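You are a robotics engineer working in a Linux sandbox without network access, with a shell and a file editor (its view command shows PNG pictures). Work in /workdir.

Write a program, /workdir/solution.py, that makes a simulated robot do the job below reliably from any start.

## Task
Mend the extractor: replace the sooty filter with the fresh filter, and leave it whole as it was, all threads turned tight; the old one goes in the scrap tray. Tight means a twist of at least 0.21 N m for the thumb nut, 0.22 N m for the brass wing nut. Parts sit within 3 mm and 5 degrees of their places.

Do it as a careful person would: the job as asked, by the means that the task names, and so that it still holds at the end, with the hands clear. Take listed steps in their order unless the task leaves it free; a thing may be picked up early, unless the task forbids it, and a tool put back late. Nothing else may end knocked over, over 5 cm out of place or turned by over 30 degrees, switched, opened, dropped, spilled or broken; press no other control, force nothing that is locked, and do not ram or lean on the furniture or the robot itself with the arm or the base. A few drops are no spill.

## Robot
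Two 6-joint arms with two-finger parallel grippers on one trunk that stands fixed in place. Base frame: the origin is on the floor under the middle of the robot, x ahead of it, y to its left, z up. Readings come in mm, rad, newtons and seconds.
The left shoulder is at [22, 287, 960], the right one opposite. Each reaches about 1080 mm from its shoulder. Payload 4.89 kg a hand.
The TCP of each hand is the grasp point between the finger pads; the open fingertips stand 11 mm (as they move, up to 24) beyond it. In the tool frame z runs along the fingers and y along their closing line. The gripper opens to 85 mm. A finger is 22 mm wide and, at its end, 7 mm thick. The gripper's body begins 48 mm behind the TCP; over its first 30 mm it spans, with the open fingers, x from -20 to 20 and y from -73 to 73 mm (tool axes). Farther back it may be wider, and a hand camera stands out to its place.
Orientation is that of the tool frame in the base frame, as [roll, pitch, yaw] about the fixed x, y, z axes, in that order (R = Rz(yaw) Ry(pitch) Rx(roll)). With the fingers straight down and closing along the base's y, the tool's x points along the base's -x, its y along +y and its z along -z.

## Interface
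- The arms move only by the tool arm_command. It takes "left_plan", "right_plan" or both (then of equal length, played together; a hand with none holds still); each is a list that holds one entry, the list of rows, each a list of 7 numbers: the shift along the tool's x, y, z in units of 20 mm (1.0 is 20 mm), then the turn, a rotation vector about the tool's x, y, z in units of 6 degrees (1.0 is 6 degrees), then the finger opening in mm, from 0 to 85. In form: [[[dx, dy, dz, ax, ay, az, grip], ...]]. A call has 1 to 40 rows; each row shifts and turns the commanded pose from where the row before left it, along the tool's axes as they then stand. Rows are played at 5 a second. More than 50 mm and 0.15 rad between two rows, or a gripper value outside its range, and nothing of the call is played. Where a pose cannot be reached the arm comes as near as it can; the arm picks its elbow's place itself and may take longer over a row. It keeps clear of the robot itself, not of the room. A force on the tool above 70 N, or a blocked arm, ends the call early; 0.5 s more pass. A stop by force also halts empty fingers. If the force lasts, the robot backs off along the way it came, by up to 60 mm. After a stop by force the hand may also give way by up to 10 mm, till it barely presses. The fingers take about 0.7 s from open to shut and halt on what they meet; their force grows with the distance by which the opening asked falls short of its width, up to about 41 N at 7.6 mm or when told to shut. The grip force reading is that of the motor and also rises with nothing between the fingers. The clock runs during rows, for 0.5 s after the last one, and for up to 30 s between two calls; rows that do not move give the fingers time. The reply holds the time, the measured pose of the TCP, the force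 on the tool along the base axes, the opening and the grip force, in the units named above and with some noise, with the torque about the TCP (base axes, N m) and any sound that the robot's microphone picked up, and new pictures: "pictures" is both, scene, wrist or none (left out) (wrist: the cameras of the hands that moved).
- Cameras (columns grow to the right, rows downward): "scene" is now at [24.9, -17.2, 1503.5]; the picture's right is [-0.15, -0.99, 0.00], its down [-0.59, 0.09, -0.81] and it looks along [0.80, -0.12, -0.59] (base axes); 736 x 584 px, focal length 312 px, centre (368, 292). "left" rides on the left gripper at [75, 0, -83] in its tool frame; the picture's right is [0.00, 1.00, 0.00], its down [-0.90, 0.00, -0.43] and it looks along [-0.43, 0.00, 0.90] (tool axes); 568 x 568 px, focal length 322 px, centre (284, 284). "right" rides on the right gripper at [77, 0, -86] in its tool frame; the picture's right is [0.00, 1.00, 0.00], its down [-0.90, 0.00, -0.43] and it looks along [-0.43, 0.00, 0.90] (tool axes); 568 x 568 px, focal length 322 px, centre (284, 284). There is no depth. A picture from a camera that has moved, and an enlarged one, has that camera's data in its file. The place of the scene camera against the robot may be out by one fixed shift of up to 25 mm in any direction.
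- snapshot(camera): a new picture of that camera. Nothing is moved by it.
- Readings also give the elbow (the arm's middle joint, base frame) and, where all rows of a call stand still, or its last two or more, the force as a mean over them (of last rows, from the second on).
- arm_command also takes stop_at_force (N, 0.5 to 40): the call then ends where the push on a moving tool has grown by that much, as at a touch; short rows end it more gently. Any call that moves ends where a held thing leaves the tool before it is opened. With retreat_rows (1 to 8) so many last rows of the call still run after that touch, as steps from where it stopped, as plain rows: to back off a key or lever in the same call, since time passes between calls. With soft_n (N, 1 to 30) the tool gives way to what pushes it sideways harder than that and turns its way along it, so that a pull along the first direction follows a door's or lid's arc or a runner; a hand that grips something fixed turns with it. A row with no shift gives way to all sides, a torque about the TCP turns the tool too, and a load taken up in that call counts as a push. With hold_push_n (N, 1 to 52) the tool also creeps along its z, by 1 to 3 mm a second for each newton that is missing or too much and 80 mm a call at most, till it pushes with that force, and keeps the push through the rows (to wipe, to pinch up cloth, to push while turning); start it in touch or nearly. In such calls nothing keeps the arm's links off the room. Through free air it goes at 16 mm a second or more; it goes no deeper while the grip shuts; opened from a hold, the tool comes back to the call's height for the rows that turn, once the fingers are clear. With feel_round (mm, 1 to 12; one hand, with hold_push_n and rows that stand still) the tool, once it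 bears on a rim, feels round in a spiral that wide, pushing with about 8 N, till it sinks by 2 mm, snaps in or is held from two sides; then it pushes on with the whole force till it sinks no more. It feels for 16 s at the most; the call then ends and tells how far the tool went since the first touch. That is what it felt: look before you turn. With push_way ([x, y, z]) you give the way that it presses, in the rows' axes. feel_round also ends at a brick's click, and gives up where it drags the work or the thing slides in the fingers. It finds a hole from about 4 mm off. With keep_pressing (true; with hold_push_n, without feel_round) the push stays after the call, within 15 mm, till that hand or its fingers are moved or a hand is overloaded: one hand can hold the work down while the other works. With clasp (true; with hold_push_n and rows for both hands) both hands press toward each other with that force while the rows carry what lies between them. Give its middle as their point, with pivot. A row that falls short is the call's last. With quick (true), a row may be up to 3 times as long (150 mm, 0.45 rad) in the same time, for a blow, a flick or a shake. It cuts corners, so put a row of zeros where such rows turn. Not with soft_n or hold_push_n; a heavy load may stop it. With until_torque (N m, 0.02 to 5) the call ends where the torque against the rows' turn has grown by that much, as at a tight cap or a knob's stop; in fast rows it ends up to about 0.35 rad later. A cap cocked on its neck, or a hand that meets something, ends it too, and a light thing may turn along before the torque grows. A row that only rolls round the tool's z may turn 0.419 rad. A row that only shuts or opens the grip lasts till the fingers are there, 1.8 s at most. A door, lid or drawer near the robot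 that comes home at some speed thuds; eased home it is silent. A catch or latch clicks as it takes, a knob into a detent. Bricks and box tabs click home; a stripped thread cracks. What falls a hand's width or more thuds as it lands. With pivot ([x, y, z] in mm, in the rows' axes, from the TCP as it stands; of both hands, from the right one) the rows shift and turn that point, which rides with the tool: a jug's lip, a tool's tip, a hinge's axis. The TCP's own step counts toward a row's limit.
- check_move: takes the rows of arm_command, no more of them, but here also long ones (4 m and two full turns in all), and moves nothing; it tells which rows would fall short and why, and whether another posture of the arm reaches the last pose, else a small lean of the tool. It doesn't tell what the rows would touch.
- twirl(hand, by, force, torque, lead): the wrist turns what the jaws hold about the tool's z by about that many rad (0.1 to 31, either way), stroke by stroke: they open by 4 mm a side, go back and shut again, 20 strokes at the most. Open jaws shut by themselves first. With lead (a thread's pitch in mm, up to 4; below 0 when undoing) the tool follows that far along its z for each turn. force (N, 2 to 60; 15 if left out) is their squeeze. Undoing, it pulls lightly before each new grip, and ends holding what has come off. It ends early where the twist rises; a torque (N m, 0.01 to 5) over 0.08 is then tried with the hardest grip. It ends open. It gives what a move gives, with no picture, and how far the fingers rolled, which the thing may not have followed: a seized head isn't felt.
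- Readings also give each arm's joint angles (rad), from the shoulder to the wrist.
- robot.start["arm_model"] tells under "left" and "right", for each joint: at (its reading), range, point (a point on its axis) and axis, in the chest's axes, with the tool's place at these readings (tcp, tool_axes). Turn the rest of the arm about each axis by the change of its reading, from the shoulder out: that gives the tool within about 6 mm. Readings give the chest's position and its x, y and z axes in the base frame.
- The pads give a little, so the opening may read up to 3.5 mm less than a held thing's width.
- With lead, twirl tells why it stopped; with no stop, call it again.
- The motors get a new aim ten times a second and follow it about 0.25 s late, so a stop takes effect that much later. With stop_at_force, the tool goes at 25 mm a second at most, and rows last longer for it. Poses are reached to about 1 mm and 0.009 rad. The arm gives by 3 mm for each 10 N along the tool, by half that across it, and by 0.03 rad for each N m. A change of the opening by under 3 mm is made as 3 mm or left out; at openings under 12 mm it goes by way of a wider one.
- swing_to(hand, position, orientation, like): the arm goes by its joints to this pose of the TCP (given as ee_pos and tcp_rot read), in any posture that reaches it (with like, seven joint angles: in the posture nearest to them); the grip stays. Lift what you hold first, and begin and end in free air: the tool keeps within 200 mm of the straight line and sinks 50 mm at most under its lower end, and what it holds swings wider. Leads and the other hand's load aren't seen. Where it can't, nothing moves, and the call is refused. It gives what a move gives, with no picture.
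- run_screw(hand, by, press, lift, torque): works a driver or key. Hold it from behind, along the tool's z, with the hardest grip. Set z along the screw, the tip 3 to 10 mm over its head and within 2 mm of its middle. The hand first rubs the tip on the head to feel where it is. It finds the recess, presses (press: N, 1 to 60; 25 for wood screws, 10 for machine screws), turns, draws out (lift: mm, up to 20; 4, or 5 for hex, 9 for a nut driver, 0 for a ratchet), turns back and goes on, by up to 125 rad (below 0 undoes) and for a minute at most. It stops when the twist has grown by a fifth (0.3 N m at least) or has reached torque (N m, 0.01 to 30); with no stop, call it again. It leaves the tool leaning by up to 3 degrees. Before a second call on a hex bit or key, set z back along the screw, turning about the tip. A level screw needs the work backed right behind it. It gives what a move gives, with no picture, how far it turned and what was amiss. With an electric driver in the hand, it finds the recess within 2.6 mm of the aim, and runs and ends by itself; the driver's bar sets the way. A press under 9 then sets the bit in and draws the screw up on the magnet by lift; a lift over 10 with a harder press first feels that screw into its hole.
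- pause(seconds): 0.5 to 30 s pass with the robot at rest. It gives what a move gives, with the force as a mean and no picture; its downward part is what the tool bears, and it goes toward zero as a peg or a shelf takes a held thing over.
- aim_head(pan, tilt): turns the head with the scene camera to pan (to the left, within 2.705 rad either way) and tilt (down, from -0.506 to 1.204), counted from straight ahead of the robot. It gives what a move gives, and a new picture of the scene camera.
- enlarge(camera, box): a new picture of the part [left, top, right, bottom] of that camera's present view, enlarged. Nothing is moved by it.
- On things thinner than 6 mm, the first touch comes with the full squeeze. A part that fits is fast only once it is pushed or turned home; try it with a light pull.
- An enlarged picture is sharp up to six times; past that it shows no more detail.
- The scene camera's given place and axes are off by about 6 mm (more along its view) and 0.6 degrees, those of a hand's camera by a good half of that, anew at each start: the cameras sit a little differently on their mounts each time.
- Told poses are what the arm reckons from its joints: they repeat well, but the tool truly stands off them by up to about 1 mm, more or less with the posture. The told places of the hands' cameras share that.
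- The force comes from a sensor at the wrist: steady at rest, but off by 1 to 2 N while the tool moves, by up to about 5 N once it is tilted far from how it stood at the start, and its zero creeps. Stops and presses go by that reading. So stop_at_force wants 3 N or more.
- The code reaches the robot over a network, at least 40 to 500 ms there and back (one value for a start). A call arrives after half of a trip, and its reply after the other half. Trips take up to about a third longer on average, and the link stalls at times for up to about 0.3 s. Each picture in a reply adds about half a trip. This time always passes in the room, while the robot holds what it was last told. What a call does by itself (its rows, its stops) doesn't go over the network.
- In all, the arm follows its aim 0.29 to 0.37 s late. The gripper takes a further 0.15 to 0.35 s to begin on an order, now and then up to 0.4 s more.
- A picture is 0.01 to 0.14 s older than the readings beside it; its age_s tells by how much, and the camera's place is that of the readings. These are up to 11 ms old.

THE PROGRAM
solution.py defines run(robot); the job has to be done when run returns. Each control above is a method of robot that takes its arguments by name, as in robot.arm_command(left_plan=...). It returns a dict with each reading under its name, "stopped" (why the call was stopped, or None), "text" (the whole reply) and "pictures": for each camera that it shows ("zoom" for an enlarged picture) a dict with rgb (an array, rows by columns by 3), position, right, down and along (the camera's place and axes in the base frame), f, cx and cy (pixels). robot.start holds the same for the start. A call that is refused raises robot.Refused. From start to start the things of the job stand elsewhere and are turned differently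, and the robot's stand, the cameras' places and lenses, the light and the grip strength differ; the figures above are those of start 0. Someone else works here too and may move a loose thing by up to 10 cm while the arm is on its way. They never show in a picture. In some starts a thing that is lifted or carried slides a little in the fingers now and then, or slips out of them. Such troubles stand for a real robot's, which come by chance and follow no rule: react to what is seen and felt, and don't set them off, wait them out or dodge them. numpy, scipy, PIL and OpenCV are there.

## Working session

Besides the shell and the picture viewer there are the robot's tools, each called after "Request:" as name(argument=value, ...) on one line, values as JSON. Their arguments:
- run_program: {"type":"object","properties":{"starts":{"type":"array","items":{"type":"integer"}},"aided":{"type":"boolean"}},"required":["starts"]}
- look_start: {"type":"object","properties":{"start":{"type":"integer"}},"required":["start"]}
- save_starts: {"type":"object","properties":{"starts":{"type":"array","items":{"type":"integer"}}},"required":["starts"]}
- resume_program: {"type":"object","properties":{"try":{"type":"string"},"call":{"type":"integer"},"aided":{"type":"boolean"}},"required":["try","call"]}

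Start 0 reads:
clock: 0.0
left_ee_pos: [441.9, 172.4, 1250.2]
left_tcp_rot: [-3.141, 0.002, -3.141]
left_wrist_force: [0.0, 0.0, 0.0]
left_torque: [0.0, 0.0, 0.0]
left_grip_width: 85.2
left_grip_force: 0.1
left_joint angles: [0.276, -0.098, 0.0, 1.386, 1.288, 1.571, 0.278]
left_elbow: [18.0, 425.0, 1382.9]
right_ee_pos: [353.9, -158.5, 1277.8]
right_tcp_rot: [-3.139, -0.002, -3.14]
right_wrist_force: [0.0, 0.0, 0.0]
right_torque: [0.0, 0.0, 0.0]
right_grip_width: 85.2
right_grip_force: 0.0
right_joint angles: [0.38, -0.222, 0.0, 1.412, 1.189, 1.573, 0.379]
right_elbow: [-29.1, -447.9, 1375.1]
chest position: [0.0, 0.1, 960.1]
chest axes: [[1.0, -0.0002, 0.0], [0.0002, 1.0, 0.0], [0.0, 0.0, 1.0]]
head pan, tilt: [-0.154, 0.634]
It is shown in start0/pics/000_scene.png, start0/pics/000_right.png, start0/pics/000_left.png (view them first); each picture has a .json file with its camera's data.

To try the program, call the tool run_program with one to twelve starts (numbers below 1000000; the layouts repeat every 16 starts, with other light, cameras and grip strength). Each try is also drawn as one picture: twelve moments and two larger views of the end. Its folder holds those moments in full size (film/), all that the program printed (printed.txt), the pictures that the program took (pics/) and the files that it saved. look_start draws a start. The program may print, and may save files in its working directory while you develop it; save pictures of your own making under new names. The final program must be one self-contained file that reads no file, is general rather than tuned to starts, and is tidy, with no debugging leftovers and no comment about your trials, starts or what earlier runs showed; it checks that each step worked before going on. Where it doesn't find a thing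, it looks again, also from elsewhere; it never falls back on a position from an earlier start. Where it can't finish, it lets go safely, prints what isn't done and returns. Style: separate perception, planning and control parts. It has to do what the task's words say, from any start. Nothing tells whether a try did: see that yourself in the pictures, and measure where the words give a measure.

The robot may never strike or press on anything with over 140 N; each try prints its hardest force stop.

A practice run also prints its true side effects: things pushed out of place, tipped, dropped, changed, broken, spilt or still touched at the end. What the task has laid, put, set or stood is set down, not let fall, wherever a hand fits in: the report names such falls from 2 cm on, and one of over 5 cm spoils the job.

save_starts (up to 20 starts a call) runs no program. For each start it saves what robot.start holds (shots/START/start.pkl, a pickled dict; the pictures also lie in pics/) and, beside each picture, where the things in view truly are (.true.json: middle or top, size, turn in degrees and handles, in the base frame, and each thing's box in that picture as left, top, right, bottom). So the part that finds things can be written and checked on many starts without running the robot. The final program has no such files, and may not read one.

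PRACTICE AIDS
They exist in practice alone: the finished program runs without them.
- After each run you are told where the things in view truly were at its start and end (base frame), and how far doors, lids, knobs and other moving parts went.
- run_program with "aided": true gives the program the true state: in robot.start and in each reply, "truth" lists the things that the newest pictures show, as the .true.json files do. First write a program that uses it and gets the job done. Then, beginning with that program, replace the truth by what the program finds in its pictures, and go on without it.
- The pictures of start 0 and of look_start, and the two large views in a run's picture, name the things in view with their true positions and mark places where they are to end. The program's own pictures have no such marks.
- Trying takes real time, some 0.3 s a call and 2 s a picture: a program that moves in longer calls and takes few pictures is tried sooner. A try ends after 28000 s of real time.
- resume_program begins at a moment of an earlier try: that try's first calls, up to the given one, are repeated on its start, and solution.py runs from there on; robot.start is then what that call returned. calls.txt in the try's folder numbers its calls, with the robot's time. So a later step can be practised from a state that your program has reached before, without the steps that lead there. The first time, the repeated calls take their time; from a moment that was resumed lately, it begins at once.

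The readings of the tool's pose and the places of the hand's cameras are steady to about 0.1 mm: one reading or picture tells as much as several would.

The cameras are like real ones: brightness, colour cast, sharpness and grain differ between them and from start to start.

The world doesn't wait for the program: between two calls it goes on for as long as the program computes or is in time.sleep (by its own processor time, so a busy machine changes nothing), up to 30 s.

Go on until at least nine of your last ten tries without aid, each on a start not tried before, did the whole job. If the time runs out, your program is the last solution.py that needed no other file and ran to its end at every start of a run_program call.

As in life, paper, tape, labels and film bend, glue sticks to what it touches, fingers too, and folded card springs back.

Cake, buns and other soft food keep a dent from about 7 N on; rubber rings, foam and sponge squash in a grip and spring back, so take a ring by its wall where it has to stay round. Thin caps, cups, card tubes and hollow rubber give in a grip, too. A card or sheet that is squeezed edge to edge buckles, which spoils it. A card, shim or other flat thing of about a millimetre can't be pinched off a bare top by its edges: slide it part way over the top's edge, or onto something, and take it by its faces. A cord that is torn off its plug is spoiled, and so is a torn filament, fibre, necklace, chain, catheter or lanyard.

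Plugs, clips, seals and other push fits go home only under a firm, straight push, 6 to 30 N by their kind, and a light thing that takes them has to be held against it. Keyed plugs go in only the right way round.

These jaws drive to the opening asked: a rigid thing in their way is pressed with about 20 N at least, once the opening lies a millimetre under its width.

```bash
cd /workdir; ls -laR . | head -50; for f in start0/pics/*.json; do echo $f; cat $f; echo; done; nproc; free -g; python3 -V
```

```text
.:
total 16
drwxr-xr-x  4 agent agent 4096 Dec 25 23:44 .
drwxr-xr-x 22 root  root  4096 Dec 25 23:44 ..
drwxr-xr-x  2 agent agent 4096 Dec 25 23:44 pics
drwxr-xr-x  3 agent agent 4096 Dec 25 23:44 start0

./pics:
total 8
drwxr-xr-x 2 agent agent 4096 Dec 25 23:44 .
drwxr-xr-x 4 agent agent 4096 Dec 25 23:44 ..

./start0:
total 12
drwxr-xr-x 3 agent agent 4096 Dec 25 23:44 .
drwxr-xr-x 4 agent agent 4096 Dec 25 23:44 ..
drwxr-xr-x 2 agent agent 4096 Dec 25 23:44 pics

./start0/pics:
total 1496
drwxr-xr-x 2 agent agent   4096 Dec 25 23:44 .
drwxr-xr-x 3 agent agent   4096 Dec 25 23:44 ..
-rw-r--r-- 1 agent agent    193 Jan  1  1970 000_left.json
-rw-r--r-- 1 agent agent 407907 Jan  1  1970 000_left.png
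-rw-r--r-- 1 agent agent    195 Jan  1  1970 000_right.json
-rw-r--r-- 1 agent agent 416724 Jan  1  1970 000_right.png
-rw-r--r-- 1 agent agent    195 Jan  1  1970 000_scene.json
-rw-r--r-- 1 agent agent 681073 Jan  1  1970 000_scene.png
start0/pics/000_left.json
{"position": [366.6, 172.7, 1331.4], "right": [-0.0002, 1.0, -0.0002], "down": [0.9024, 0.0003, 0.431], "along": [0.431, -0.0001, -0.9024], "f": 322.0, "cx": 284.0, "cy": 284.0, "age_s": 0.046}
start0/pics/000_right.json
{"position": [278.0, -158.4, 1364.6], "right": [-0.0029, 1.0, -0.0031], "down": [0.9032, 0.004, 0.4291], "along": [0.4291, -0.0016, -0.9032], "f": 322.0, "cx": 284.0, "cy": 284.0, "age_s": 0.035}
start0/pics/000_scene.json
{"position": [24.9, -17.2, 1503.5], "right": [-0.1536, -0.9881, 0.0], "down": [-0.5853, 0.091, -0.8057], "along": [0.7961, -0.1238, -0.5924], "f": 311.5, "cx": 368.0, "cy": 292.0, "age_s": 0.032}
2
               total        used        free      shared  buff/cache   available
Mem:               3           0           3           0           0           3
Swap:              0           0           0
Python 3.13.15
```

View /workdir/start0/pics/000_scene.png

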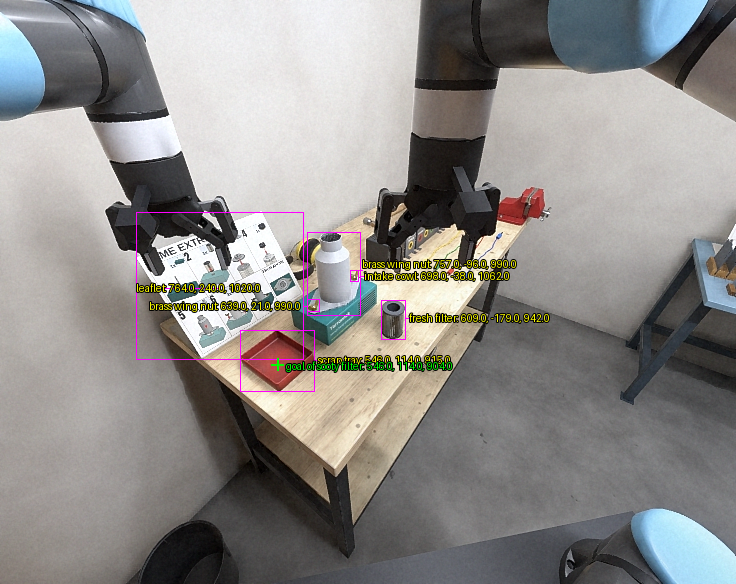

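View /workdir/start0/pics/000_right.png

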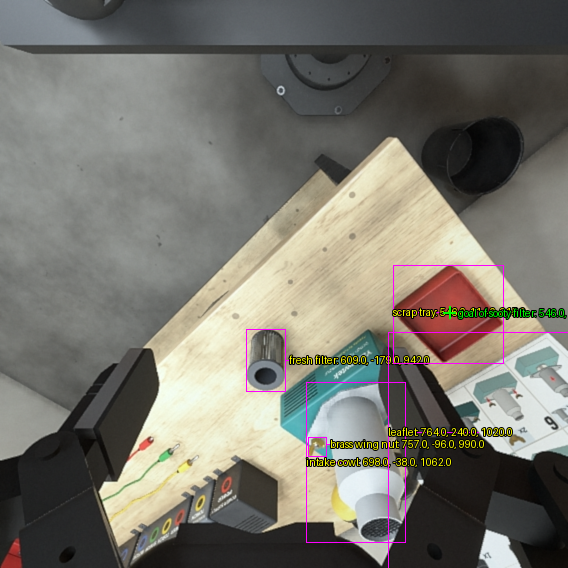

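View /workdir/start0/pics/000_left.png

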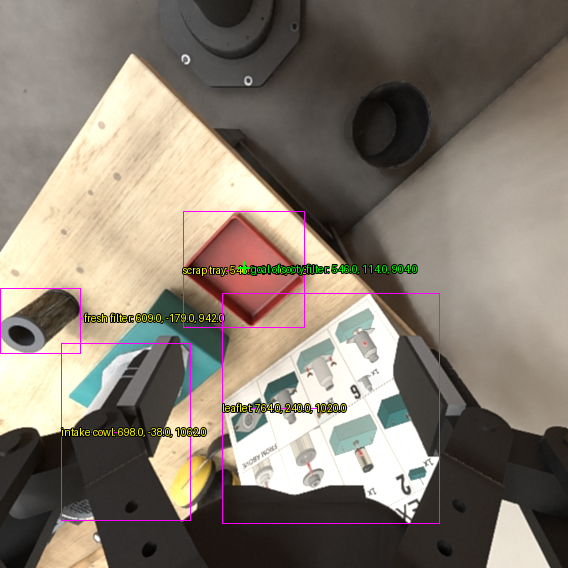

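Request:
save_starts(starts=[0,1,2,3,4,5,6,7,8,9,10,11,12,13,14,15])

```text
shots/0: start.pkl, pics/000_scene.true.json, pics/000_right.true.json, pics/000_left.true.json
shots/1: start.pkl, pics/000_scene.true.json, pics/000_right.true.json, pics/000_left.true.json
shots/2: start.pkl, pics/000_scene.true.json, pics/000_right.true.json, pics/000_left.true.json
shots/3: start.pkl, pics/000_scene.true.json, pics/000_right.true.json, pics/000_left.true.json
shots/4: start.pkl, pics/000_scene.true.json, pics/000_right.true.json, pics/000_left.true.json
shots/5: start.pkl, pics/000_scene.true.json, pics/000_right.true.json, pics/000_left.true.json
shots/6: start.pkl, pics/000_scene.true.json, pics/000_right.true.json, pics/000_left.true.json
shots/7: start.pkl, pics/000_scene.true.json, pics/000_right.true.json, pics/000_left.true.json
shots/8: start.pkl, pics/000_scene.true.json, pics/000_right.true.json, pics/000_left.true.json
shots/9: start.pkl, pics/000_scene.true.json, pics/000_right.true.json, pics/000_left.true.json
shots/10: start.pkl, pics/000_scene.true.json, pics/000_right.true.json, pics/000_left.true.json
shots/11: start.pkl, pics/000_scene.true.json, pics/000_right.true.json, pics/000_left.true.json
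shots/12: start.pkl, pics/000_scene.true.json, pics/000_right.true.json, pics/000_left.true.json
shots/13: start.pkl, pics/000_scene.true.json, pics/000_right.true.json, pics/000_left.true.json
shots/14: start.pkl, pics/000_scene.true.json, pics/000_right.true.json, pics/000_left.true.json
shots/15: start.pkl, pics/000_scene.true.json, pics/000_right.true.json, pics/000_left.true.json
```

```bash
cd /workdir; ls -R shots/0; cat shots/0/pics/000_scene.true.json; echo; python3 -c "
import pickle,numpy as np
s=pickle.load(open('shots/0/start.pkl','rb'))
for k,v in s.items():
    if k=='pictures':
        for c,p in v.items(): print(c,{a:(b.shape if a=='rgb' else b) for a,b in p.items()})
    else: print(k,v)
"
```

```text
shots/0:
pics
start.pkl

shots/0/pics:
000_left.json
000_left.png
000_left.true.json
000_right.json
000_right.png
000_right.true.json
000_scene.json
000_scene.png
000_scene.true.json
{"time_s": 0.0, "things": [{"name": "fresh filter", "centre": [609.0, -179.0, 942.0], "size": [58.0, 58.0, 85.0], "yaw": 86.0, "tilt": 0, "foot_top_z": [900.0, 985.0], "box": [381, 300, 405, 339]}, {"name": "intake cowl", "centre": [698.0, -38.0, 1062.0], "size": [196.0, 106.0, 172.0], "yaw": -45.0, "tilt": 0, "foot_top_z": [976.0, 1148.0], "box": [307, 232, 360, 315]}, {"name": "brass wing nut", "centre": [639.0, 21.0, 990.0], "size": [36.0, 17.0, 21.0], "yaw": -45.0, "tilt": 0, "foot_top_z": [980.0, 1001.0], "box": [307, 299, 319, 311]}, {"name": "brass wing nut", "centre": [757.0, -96.0, 990.0], "size": [36.0, 17.0, 21.0], "yaw": -45.0, "tilt": 0, "foot_top_z": [980.0, 1001.0], "box": [350, 270, 358, 281]}, {"name": "fume scrap", "top": [546.0, 114.0, 904.0], "size": [109.0, 129.0], "yaw": -45.0}, {"name": "scrap tray", "centre": [546.0, 114.0, 915.0], "size": [115.0, 135.0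, 30.0], "yaw": -45.0, "tilt": 0, "foot_top_z": [900.0, 930.0], "box": [240, 330, 314, 391]}, {"name": "leaflet", "centre": [764.0, 240.0, 1020.0], "size": [330.0, 178.0, 239.0], "yaw": -47.0, "tilt": 0, "foot_top_z": [900.0, 1139.0], "box": [136, 212, 303, 359]}]}
stopped None
text clock: 0.0
left_ee_pos: [441.9, 172.4, 1250.2]
left_tcp_rot: [-3.141, 0.002, -3.141]
left_wrist_force: [0.0, 0.0, 0.0]
left_torque: [0.0, 0.0, 0.0]
left_grip_width: 85.2
left_grip_force: 0.1
left_joint angles: [0.276, -0.098, 0.0, 1.386, 1.288, 1.571, 0.278]
left_elbow: [18.0, 425.0, 1382.9]
right_ee_pos: [353.9, -158.5, 1277.8]
right_tcp_rot: [-3.139, -0.002, -3.14]
right_wrist_force: [0.0, 0.0, 0.0]
right_torque: [0.0, 0.0, 0.0]
right_grip_width: 85.2
right_grip_force: 0.0
right_joint angles: [0.38, -0.222, 0.0, 1.412, 1.189, 1.573, 0.379]
right_elbow: [-29.1, -447.9, 1375.1]
chest position: [0.0, 0.1, 960.1]
chest axes: [[1.0, -0.0002, 0.0], [0.0002, 1.0, 0.0], [0.0, 0.0, 1.0]]
head pan, tilt: [-0.154, 0.634]
clock 0.0
left_ee_pos [441.9, 172.4, 1250.2]
left_tcp_rot [-3.141, 0.002, -3.141]
left_wrist_force [0.0, 0.0, 0.0]
left_torque [0.0, 0.0, 0.0]
left_grip_width 85.2
left_grip_force 0.1
left_joint angles [0.276, -0.098, 0.0, 1.386, 1.288, 1.571, 0.278]
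left_elbow [18.0, 425.0, 1382.9]
right_ee_pos [353.9, -158.5, 1277.8]
right_tcp_rot [-3.139, -0.002, -3.14]
right_wrist_force [0.0, 0.0, 0.0]
right_torque [0.0, 0.0, 0.0]
right_grip_width 85.2
right_grip_force 0.0
right_joint angles [0.38, -0.222, 0.0, 1.412, 1.189, 1.573, 0.379]
right_elbow [-29.1, -447.9, 1375.1]
chest position [0.0, 0.1, 960.1]
chest axes [[1.0, -0.0002, 0.0], [0.0002, 1.0, 0.0], [0.0, 0.0, 1.0]]
head pan, tilt [-0.154, 0.634]
scene {'position': array([  24.9,  -17.2, 1503.5]), 'right': array([-0.1536, -0.9881,  0.    ]), 'down': array([-0.5853,  0.091 , -0.8057]), 'along': array([ 0.7961, -0.1238, -0.5924]), 'f': 311.5, 'cx': 368.0, 'cy': 292.0, 'age_s': 0.032, 'rgb': (584, 736, 3)}
right {'position': array([ 278. , -158.4, 1364.6]), 'right': array([-0.0029,  1.    , -0.0031]), 'down': array([0.9032, 0.004 , 0.4291]), 'along': array([ 0.4291, -0.0016, -0.9032]), 'f': 322.0, 'cx': 284.0, 'cy': 284.0, 'age_s': 0.035, 'rgb': (568, 568, 3)}
left {'position': array([ 366.6,  172.7, 1331.4]), 'right': array([-2.e-04,  1.e+00, -2.e-04]), 'down': array([9.024e-01, 3.000e-04, 4.310e-01]), 'along': array([ 4.310e-01, -1.000e-04, -9.024e-01]), 'f': 322.0, 'cx': 284.0, 'cy': 284.0, 'age_s': 0.046, 'rgb': (568, 568, 3)}
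arm_model {'left': {'at': [0.27646, -0.09809, 0.0, 1.38614, 1.28893, 1.57167, 0.27663], 'range': [[-2.96706, 2.96706], [-1.65806, 1.95477], [0.0, 0.0], [0.03491, 2.86234], [-1.15192, 4.76475], [-2.96706, 2.96706], [-3.05433, 3.05433]], 'point': [[60.0, 420.0, 0.0], [22.3, 287.2, 0.0], [22.3, 287.2, 0.0], [18.0, 424.6, 423.0], [380.2, 321.9, 532.3], [345.5, 199.7, 532.3], [441.8, 172.4, 432.4]], 'axis': [[0.0, 0.0, -1.0], [0.273, 0.962, 0.0], [0.0, 0.0, 0.0], [0.273, 0.962, 0.0], [-0.273, -0.962, 0.0], [0.962, -0.273, 0.0008], [-0.001, -0.0006, 1.0]], 'slides': [False, False, False, False, False, False, False], 'tcp': [442.0, 172.5, 290.3], 'tool_axes': [[-1.0, -0.0001, -0.001], [-0.0001, 1.0, 0.0006], [0.001, 0.0006, -1.0]]}, 'right': {'at': [0.38083, -0.22166, 0.0, 1.41249, 1.18892, 1.57254, 0.37804], 'range': [[-2.96706, 2.96706], [-1.65806, 1.95477], [0.0, 0.0], [0.03491, 2.86234], [-1.15192, 4.76475], [-2.96706, 2.96706], [-3.05433, 3.05433]], 'point': [[60.0, -420.0, 0.0], [8.7, -291.9, 0.0], [8.7, -291.9, 0.0], [-29.3, -448.2, 414.6], [308.6, -312.9, 560.0], [261.4, -195.0, 560.0], [354.1, -158.1, 459.8]], 'axis': [[0.0, 0.0, 1.0], [-0.3717, 0.9283, 0.0], [0.0, 0.0, 0.0], [-0.3717, 0.9283, 0.0], [0.3717, -0.9283, 0.0], [-0.9283, -0.3717, 0.0019], [-0.0011, -0.0023, -1.0]], 'slides': [False, False, False, False, False, False, False], 'tcp': [354.0, -158.4, 317.8], 'tool_axes': [[-1.0, -0.0028, 0.0011], [-0.0028, 1.0, -0.0023], [-0.0011, -0.0023, -1.0]]}}
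```

```bash
cd /workdir; python3 -c "
import json
for i in range(16):
    print(i)
    seen={}
    for c in ['scene','left','right']:
        t=json.load(open(f'shots/{i}/pics/000_{c}.true.json'))
        t=t if isinstance(t,list) else t.get('things',t)
        for o in t:
            o2={k:v for k,v in o.items() if k!='box'}
            seen.setdefault(json.dumps(o2),[]).append(c[0])
    for k,v in sorted(seen.items()): print('  ',k,v)
"
python3 -c "
from PIL import Image
W=Image.new('RGB',(736*2,584*2))
for k in range(4):
  for j in range(4):
    W.paste(Image.open(f'/workdir/shots/{k*4+j}/pics/000_scene.png'),((j%2)*736,(j//2)*584))
  W.save(f'/workdir/pics/m{k}.png')
"
```

```text
0
   {"name": "brass wing nut", "centre": [639.0, 21.0, 990.0], "size": [36.0, 17.0, 21.0], "yaw": -45.0, "tilt": 0, "foot_top_z": [980.0, 1001.0]} ['s', 'l', 'r']
   {"name": "brass wing nut", "centre": [757.0, -96.0, 990.0], "size": [36.0, 17.0, 21.0], "yaw": -45.0, "tilt": 0, "foot_top_z": [980.0, 1001.0]} ['s', 'l', 'r']
   {"name": "fresh filter", "centre": [609.0, -179.0, 942.0], "size": [58.0, 58.0, 85.0], "yaw": 86.0, "tilt": 0, "foot_top_z": [900.0, 985.0]} ['s', 'l', 'r']
   {"name": "fume scrap", "top": [546.0, 114.0, 904.0], "size": [109.0, 129.0], "yaw": -45.0} ['s', 'l', 'r']
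   {"name": "intake cowl", "centre": [698.0, -38.0, 1062.0], "size": [196.0, 106.0, 172.0], "yaw": -45.0, "tilt": 0, "foot_top_z": [976.0, 1148.0]} ['s', 'l', 'r']
   {"name": "leaflet", "centre": [764.0, 240.0, 1020.0], "size": [330.0, 178.0, 239.0], "yaw": -47.0, "tilt": 0, "foot_top_z": [900.0, 1139.0]} ['s', 'l', 'r']
   {"name": "scrap tray", "centre": [546.0, 114.0, 915.0], "size": [115.0, 135.0, 30.0], "yaw": -45.0, "tilt": 0, "foot_top_z": [900.0, 930.0]} ['s', 'l', 'r']
1
   {"name": "brass wing nut", "centre": [639.0, 92.0, 990.0], "size": [36.0, 17.0, 21.0], "yaw": -45.0, "tilt": 0, "foot_top_z": [980.0, 1001.0]} ['s', 'l', 'r']
   {"name": "brass wing nut", "centre": [757.0, -26.0, 990.0], "size": [36.0, 17.0, 21.0], "yaw": -45.0, "tilt": 0, "foot_top_z": [980.0, 1001.0]} ['s', 'l', 'r']
   {"name": "extractor housing", "centre": [698.0, 33.0, 995.0], "size": [215.0, 130.0, 191.0], "yaw": -45.0, "tilt": 0, "foot_top_z": [900.0, 1091.0]} ['s', 'l', 'r']
   {"name": "fresh filter", "centre": [642.0, -129.0, 942.0], "size": [58.0, 58.0, 85.0], "yaw": -119.0, "tilt": 0, "foot_top_z": [900.0, 985.0]} ['s', 'l', 'r']
   {"name": "fume scrap", "top": [546.0, 185.0, 904.0], "size": [109.0, 129.0], "yaw": -45.0} ['s', 'l', 'r']
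   {"name": "intake cowl", "centre": [698.0, 33.0, 1062.0], "size": [196.0, 106.0, 172.0], "yaw": -45.0, "tilt": 0, "foot_top_z": [976.0, 1148.0]} ['s', 'l', 'r']
   {"name": "scrap tray", "centre": [546.0, 185.0, 915.0], "size": [115.0, 135.0, 30.0], "yaw": -45.0, "tilt": 0, "foot_top_z": [900.0, 930.0]} ['s', 'l', 'r']
2
   {"name": "brass wing nut", "centre": [569.0, 92.0, 990.0], "size": [36.0, 17.0, 21.0], "yaw": -45.0, "tilt": 0, "foot_top_z": [980.0, 1001.0]} ['s', 'l', 'r']
   {"name": "brass wing nut", "centre": [686.0, -26.0, 990.0], "size": [36.0, 17.0, 21.0], "yaw": -45.0, "tilt": 0, "foot_top_z": [980.0, 1001.0]} ['s', 'l', 'r']
   {"name": "extractor housing", "centre": [627.0, 33.0, 995.0], "size": [215.0, 130.0, 191.0], "yaw": -45.0, "tilt": 0, "foot_top_z": [900.0, 1091.0]} ['s', 'l', 'r']
   {"name": "fresh filter", "centre": [526.0, -155.0, 942.0], "size": [58.0, 58.0, 85.0], "yaw": 43.0, "tilt": 0, "foot_top_z": [900.0, 985.0]} ['s', 'l', 'r']
   {"name": "fume scrap", "top": [475.0, 185.0, 904.0], "size": [109.0, 129.0], "yaw": -45.0} ['s', 'l', 'r']
   {"name": "intake cowl", "centre": [627.0, 33.0, 1062.0], "size": [196.0, 106.0, 172.0], "yaw": -45.0, "tilt": 0, "foot_top_z": [976.0, 1148.0]} ['s', 'l', 'r']
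   {"name": "leaflet", "centre": [715.0, 326.0, 1020.0], "size": [330.0, 178.0, 239.0], "yaw": -45.0, "tilt": 0, "foot_top_z": [900.0, 1139.0]} ['s', 'l', 'r']
   {"name": "scrap tray", "centre": [475.0, 185.0, 915.0], "size": [115.0, 135.0, 30.0], "yaw": -45.0, "tilt": 0, "foot_top_z": [900.0, 930.0]} ['s', 'l', 'r']
3
   {"name": "brass wing nut", "centre": [710.0, 92.0, 990.0], "size": [36.0, 17.0, 21.0], "yaw": -45.0, "tilt": 0, "foot_top_z": [980.0, 1001.0]} ['s', 'l', 'r']
   {"name": "brass wing nut", "centre": [827.0, -26.0, 990.0], "size": [36.0, 17.0, 21.0], "yaw": -45.0, "tilt": 0, "foot_top_z": [980.0, 1001.0]} ['s', 'l', 'r']
   {"name": "fresh filter", "centre": [813.0, -158.0, 942.0], "size": [58.0, 58.0, 85.0], "yaw": -70.0, "tilt": 0, "foot_top_z": [900.0, 985.0]} ['s', 'l', 'r']
   {"name": "fume scrap", "top": [617.0, 185.0, 904.0], "size": [109.0, 129.0], "yaw": -45.0} ['s', 'l', 'r']
   {"name": "intake cowl", "centre": [769.0, 33.0, 1062.0], "size": [196.0, 106.0, 172.0], "yaw": -45.0, "tilt": 0, "foot_top_z": [976.0, 1148.0]} ['s', 'l', 'r']
   {"name": "scrap tray", "centre": [617.0, 185.0, 915.0], "size": [115.0, 135.0, 30.0], "yaw": -45.0, "tilt": 0, "foot_top_z": [900.0, 930.0]} ['s', 'l', 'r']
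4
   {"name": "brass wing nut", "centre": [710.0, 92.0, 990.0], "size": [36.0, 17.0, 21.0], "yaw": -45.0, "tilt": 0, "foot_top_z": [980.0, 1001.0]} ['s', 'l', 'r']
   {"name": "brass wing nut", "centre": [827.0, -26.0, 990.0], "size": [36.0, 17.0, 21.0], "yaw": -45.0, "tilt": 0, "foot_top_z": [980.0, 1001.0]} ['s', 'l', 'r']
   {"name": "fresh filter", "centre": [680.0, -147.0, 942.0], "size": [58.0, 58.0, 85.0], "yaw": 133.0, "tilt": 0, "foot_top_z": [900.0, 985.0]} ['s', 'l', 'r']
   {"name": "fume scrap", "top": [617.0, 185.0, 904.0], "size": [109.0, 129.0], "yaw": -45.0} ['s', 'l', 'r']
   {"name": "intake cowl", "centre": [769.0, 33.0, 1062.0], "size": [196.0, 106.0, 172.0], "yaw": -45.0, "tilt": 0, "foot_top_z": [976.0, 1148.0]} ['s', 'l', 'r']
5
   {"name": "brass wing nut", "centre": [639.0, 21.0, 990.0], "size": [36.0, 17.0, 21.0], "yaw": -45.0, "tilt": 0, "foot_top_z": [980.0, 1001.0]} ['s', 'l', 'r']
   {"name": "brass wing nut", "centre": [757.0, -96.0, 990.0], "size": [36.0, 17.0, 21.0], "yaw": -45.0, "tilt": 0, "foot_top_z": [980.0, 1001.0]} ['s', 'l', 'r']
   {"name": "fresh filter", "centre": [539.0, -130.0, 942.0], "size": [58.0, 58.0, 85.0], "yaw": -59.0, "tilt": 0, "foot_top_z": [900.0, 985.0]} ['s', 'l', 'r']
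   {"name": "fume scrap", "top": [571.0, 92.0, 904.0], "size": [109.0, 129.0], "yaw": 137.0} ['s', 'l', 'r']
   {"name": "intake cowl", "centre": [698.0, -38.0, 1062.0], "size": [196.0, 106.0, 172.0], "yaw": -45.0, "tilt": 0, "foot_top_z": [976.0, 1148.0]} ['s', 'l', 'r']
   {"name": "leaflet", "centre": [780.0, 255.0, 1020.0], "size": [330.0, 178.0, 239.0], "yaw": -45.0, "tilt": 0, "foot_top_z": [900.0, 1139.0]} ['s', 'l', 'r']
   {"name": "scrap tray", "centre": [571.0, 92.0, 915.0], "size": [115.0, 135.0, 30.0], "yaw": 137.0, "tilt": 0, "foot_top_z": [900.0, 930.0]} ['s', 'l', 'r']
6
   {"name": "brass wing nut", "centre": [639.0, 21.0, 990.0], "size": [36.0, 17.0, 21.0], "yaw": -45.0, "tilt": 0, "foot_top_z": [980.0, 1001.0]} ['s', 'l', 'r']
   {"name": "brass wing nut", "centre": [757.0, -96.0, 990.0], "size": [36.0, 17.0, 21.0], "yaw": -45.0, "tilt": 0, "foot_top_z": [980.0, 1001.0]} ['s', 'l', 'r']
   {"name": "fresh filter", "centre": [641.0, -198.0, 942.0], "size": [58.0, 58.0, 85.0], "yaw": -143.0, "tilt": 0, "foot_top_z": [900.0, 985.0]} ['s', 'l', 'r']
   {"name": "fume scrap", "top": [546.0, 114.0, 904.0], "size": [109.0, 129.0], "yaw": -45.0} ['s', 'l', 'r']
   {"name": "intake cowl", "centre": [698.0, -38.0, 1062.0], "size": [196.0, 106.0, 172.0], "yaw": -45.0, "tilt": 0, "foot_top_z": [976.0, 1148.0]} ['s', 'l', 'r']
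   {"name": "scrap tray", "centre": [546.0, 114.0, 915.0], "size": [115.0, 135.0, 30.0], "yaw": -45.0, "tilt": 0, "foot_top_z": [900.0, 930.0]} ['s', 'l', 'r']
7
   {"name": "brass wing nut", "centre": [710.0, 162.0, 990.0], "size": [36.0, 17.0, 21.0], "yaw": -45.0, "tilt": 0, "foot_top_z": [980.0, 1001.0]} ['s', 'l', 'r']
   {"name": "brass wing nut", "centre": [827.0, 45.0, 990.0], "size": [36.0, 17.0, 21.0], "yaw": -45.0, "tilt": 0, "foot_top_z": [980.0, 1001.0]} ['s', 'l', 'r']
   {"name": "fresh filter", "centre": [742.0, -46.0, 942.0], "size": [58.0, 58.0, 85.0], "yaw": -119.0, "tilt": 0, "foot_top_z": [900.0, 985.0]} ['s', 'l', 'r']
   {"name": "fume scrap", "top": [617.0, 256.0, 904.0], "size": [109.0, 129.0], "yaw": -45.0} ['s', 'l', 'r']
   {"name": "intake cowl", "centre": [769.0, 104.0, 1062.0], "size": [196.0, 106.0, 172.0], "yaw": -45.0, "tilt": 0, "foot_top_z": [976.0, 1148.0]} ['s', 'l', 'r']
8
   {"name": "brass wing nut", "centre": [639.0, 21.0, 990.0], "size": [36.0, 17.0, 21.0], "yaw": -45.0, "tilt": 0, "foot_top_z": [980.0, 1001.0]} ['s', 'l', 'r']
   {"name": "brass wing nut", "centre": [757.0, -96.0, 990.0], "size": [36.0, 17.0, 21.0], "yaw": -45.0, "tilt": 0, "foot_top_z": [980.0, 1001.0]} ['s', 'l', 'r']
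   {"name": "fresh filter", "centre": [684.0, -301.0, 942.0], "size": [58.0, 58.0, 85.0], "yaw": -83.0, "tilt": 0, "foot_top_z": [900.0, 985.0]} ['s', 'l', 'r']
   {"name": "fume scrap", "top": [546.0, 114.0, 904.0], "size": [109.0, 129.0], "yaw": -45.0} ['s', 'l', 'r']
   {"name": "intake cowl", "centre": [698.0, -38.0, 1062.0], "size": [196.0, 106.0, 172.0], "yaw": -45.0, "tilt": 0, "foot_top_z": [976.0, 1148.0]} ['s', 'l', 'r']
   {"name": "scrap tray", "centre": [546.0, 114.0, 915.0], "size": [115.0, 135.0, 30.0], "yaw": -45.0, "tilt": 0, "foot_top_z": [900.0, 930.0]} ['s', 'l', 'r']
9
   {"name": "brass wing nut", "centre": [569.0, 92.0, 990.0], "size": [36.0, 17.0, 21.0], "yaw": -45.0, "tilt": 0, "foot_top_z": [980.0, 1001.0]} ['s', 'l', 'r']
   {"name": "brass wing nut", "centre": [686.0, -26.0, 990.0], "size": [36.0, 17.0, 21.0], "yaw": -45.0, "tilt": 0, "foot_top_z": [980.0, 1001.0]} ['s', 'l', 'r']
   {"name": "fresh filter", "centre": [763.0, -89.0, 942.0], "size": [58.0, 58.0, 85.0], "yaw": 179.0, "tilt": 0, "foot_top_z": [900.0, 985.0]} ['s', 'l', 'r']
   {"name": "fume scrap", "top": [475.0, 185.0, 904.0], "size": [109.0, 129.0], "yaw": -45.0} ['s', 'l', 'r']
   {"name": "intake cowl", "centre": [627.0, 33.0, 1062.0], "size": [196.0, 106.0, 172.0], "yaw": -45.0, "tilt": 0, "foot_top_z": [976.0, 1148.0]} ['s', 'l', 'r']
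   {"name": "scrap tray", "centre": [475.0, 185.0, 915.0], "size": [115.0, 135.0, 30.0], "yaw": -45.0, "tilt": 0, "foot_top_z": [900.0, 930.0]} ['s', 'l', 'r']
10
   {"name": "brass wing nut", "centre": [604.0, 56.0, 990.0], "size": [36.0, 17.0, 21.0], "yaw": -45.0, "tilt": 0, "foot_top_z": [980.0, 1001.0]} ['s', 'l', 'r']
   {"name": "brass wing nut", "centre": [721.0, -61.0, 990.0], "size": [36.0, 17.0, 21.0], "yaw": -45.0, "tilt": 0, "foot_top_z": [980.0, 1001.0]} ['s', 'l', 'r']
   {"name": "fresh filter", "centre": [574.0, -89.0, 942.0], "size": [58.0, 58.0, 85.0], "yaw": 145.0, "tilt": 0, "foot_top_z": [900.0, 985.0]} ['s', 'l', 'r']
   {"name": "fume scrap", "top": [511.0, 150.0, 904.0], "size": [109.0, 129.0], "yaw": -45.0} ['s', 'l', 'r']
   {"name": "intake cowl", "centre": [663.0, -2.0, 1062.0], "size": [196.0, 106.0, 172.0], "yaw": -45.0, "tilt": 0, "foot_top_z": [976.0, 1148.0]} ['s', 'l', 'r']
   {"name": "scrap tray", "centre": [511.0, 150.0, 915.0], "size": [115.0, 135.0, 30.0], "yaw": -45.0, "tilt": 0, "foot_top_z": [900.0, 930.0]} ['s', 'l', 'r']
11
   {"name": "brass wing nut", "centre": [710.0, 92.0, 990.0], "size": [36.0, 17.0, 21.0], "yaw": -45.0, "tilt": 0, "foot_top_z": [980.0, 1001.0]} ['s', 'l', 'r']
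   {"name": "brass wing nut", "centre": [827.0, -25.0, 990.0], "size": [36.0, 17.0, 21.0], "yaw": -45.0, "tilt": 0, "foot_top_z": [980.0, 1001.0]} ['s', 'l', 'r']
   {"name": "fresh filter", "centre": [838.0, -161.0, 942.0], "size": [58.0, 58.0, 85.0], "yaw": -118.0, "tilt": 0, "foot_top_z": [900.0, 985.0]} ['s', 'l', 'r']
   {"name": "fume scrap", "top": [617.0, 185.0, 904.0], "size": [109.0, 129.0], "yaw": -45.0} ['s', 'l', 'r']
   {"name": "intake cowl", "centre": [769.0, 33.0, 1062.0], "size": [196.0, 106.0, 172.0], "yaw": -45.0, "tilt": 0, "foot_top_z": [976.0, 1148.0]} ['s', 'l', 'r']
   {"name": "scrap tray", "centre": [617.0, 185.0, 915.0], "size": [115.0, 135.0, 30.0], "yaw": -45.0, "tilt": 0, "foot_top_z": [900.0, 930.0]} ['s', 'l', 'r']
12
   {"name": "brass wing nut", "centre": [639.0, 21.0, 990.0], "size": [36.0, 17.0, 21.0], "yaw": -45.0, "tilt": 0, "foot_top_z": [980.0, 1001.0]} ['s', 'l', 'r']
   {"name": "brass wing nut", "centre": [757.0, -96.0, 990.0], "size": [36.0, 17.0, 21.0], "yaw": -45.0, "tilt": 0, "foot_top_z": [980.0, 1001.0]} ['s', 'l', 'r']
   {"name": "extractor housing", "centre": [698.0, -37.0, 995.0], "size": [215.0, 130.0, 191.0], "yaw": -45.0, "tilt": 0, "foot_top_z": [900.0, 1091.0]} ['s', 'l', 'r']
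   {"name": "fresh filter", "centre": [833.0, -182.0, 942.0], "size": [58.0, 58.0, 85.0], "yaw": 55.0, "tilt": 0, "foot_top_z": [900.0, 985.0]} ['s', 'l', 'r']
   {"name": "fume scrap", "top": [546.0, 115.0, 904.0], "size": [109.0, 129.0], "yaw": -45.0} ['s', 'l', 'r']
   {"name": "intake cowl", "centre": [698.0, -37.0, 1062.0], "size": [196.0, 106.0, 172.0], "yaw": -45.0, "tilt": 0, "foot_top_z": [976.0, 1148.0]} ['s', 'l', 'r']
   {"name": "scrap tray", "centre": [546.0, 115.0, 915.0], "size": [115.0, 135.0, 30.0], "yaw": -45.0, "tilt": 0, "foot_top_z": [900.0, 930.0]} ['s', 'l', 'r']
13
   {"name": "brass wing nut", "centre": [569.0, 21.0, 990.0], "size": [36.0, 17.0, 21.0], "yaw": -45.0, "tilt": 0, "foot_top_z": [980.0, 1001.0]} ['s', 'l', 'r']
   {"name": "brass wing nut", "centre": [686.0, -96.0, 990.0], "size": [36.0, 17.0, 21.0], "yaw": -45.0, "tilt": 0, "foot_top_z": [980.0, 1001.0]} ['s', 'l', 'r']
   {"name": "fresh filter", "centre": [698.0, -219.0, 942.0], "size": [58.0, 58.0, 85.0], "yaw": -15.0, "tilt": 0, "foot_top_z": [900.0, 985.0]} ['s', 'l', 'r']
   {"name": "fume scrap", "top": [475.0, 114.0, 904.0], "size": [109.0, 129.0], "yaw": -45.0} ['s', 'l', 'r']
   {"name": "intake cowl", "centre": [627.0, -38.0, 1062.0], "size": [196.0, 106.0, 172.0], "yaw": -45.0, "tilt": 0, "foot_top_z": [976.0, 1148.0]} ['s', 'l', 'r']
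   {"name": "scrap tray", "centre": [475.0, 114.0, 915.0], "size": [115.0, 135.0, 30.0], "yaw": -45.0, "tilt": 0, "foot_top_z": [900.0, 930.0]} ['s', 'l', 'r']
14
   {"name": "brass wing nut", "centre": [675.0, 127.0, 990.0], "size": [36.0, 17.0, 21.0], "yaw": -45.0, "tilt": 0, "foot_top_z": [980.0, 1001.0]} ['s', 'l', 'r']
   {"name": "brass wing nut", "centre": [792.0, 10.0, 990.0], "size": [36.0, 17.0, 21.0], "yaw": -45.0, "tilt": 0, "foot_top_z": [980.0, 1001.0]} ['s', 'l', 'r']
   {"name": "fresh filter", "centre": [925.0, -30.0, 942.0], "size": [58.0, 58.0, 85.0], "yaw": 23.0, "tilt": 0, "foot_top_z": [900.0, 985.0]} ['s', 'l', 'r']
   {"name": "fume scrap", "top": [581.0, 220.0, 904.0], "size": [109.0, 129.0], "yaw": -45.0} ['s', 'l', 'r']
   {"name": "intake cowl", "centre": [733.0, 68.0, 1062.0], "size": [196.0, 106.0, 172.0], "yaw": -45.0, "tilt": 0, "foot_top_z": [976.0, 1148.0]} ['s', 'l', 'r']
15
   {"name": "brass wing nut", "centre": [639.0, 92.0, 990.0], "size": [36.0, 17.0, 21.0], "yaw": -45.0, "tilt": 0, "foot_top_z": [980.0, 1001.0]} ['s', 'l', 'r']
   {"name": "brass wing nut", "centre": [757.0, -26.0, 990.0], "size": [36.0, 17.0, 21.0], "yaw": -45.0, "tilt": 0, "foot_top_z": [980.0, 1001.0]} ['s', 'l', 'r']
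   {"name": "extractor housing", "centre": [698.0, 33.0, 995.0], "size": [215.0, 130.0, 191.0], "yaw": -45.0, "tilt": 0, "foot_top_z": [900.0, 1091.0]} ['s', 'l', 'r']
   {"name": "fresh filter", "centre": [597.0, -96.0, 942.0], "size": [58.0, 58.0, 85.0], "yaw": -165.0, "tilt": 0, "foot_top_z": [900.0, 985.0]} ['s', 'l', 'r']
   {"name": "fume scrap", "top": [546.0, 185.0, 904.0], "size": [109.0, 129.0], "yaw": -45.0} ['s', 'l', 'r']
   {"name": "intake cowl", "centre": [698.0, 33.0, 1062.0], "size": [196.0, 106.0, 172.0], "yaw": -45.0, "tilt": 0, "foot_top_z": [976.0, 1148.0]} ['s', 'l', 'r']
   {"name": "leaflet", "centre": [785.0, 326.0, 1020.0], "size": [330.0, 178.0, 239.0], "yaw": -45.0, "tilt": 0, "foot_top_z": [900.0, 1139.0]} ['s', 'l', 'r']
   {"name": "scrap tray", "centre": [546.0, 185.0, 915.0], "size": [115.0, 135.0, 30.0], "yaw": -45.0, "tilt": 0, "foot_top_z": [900.0, 930.0]} ['s', 'l', 'r']
```

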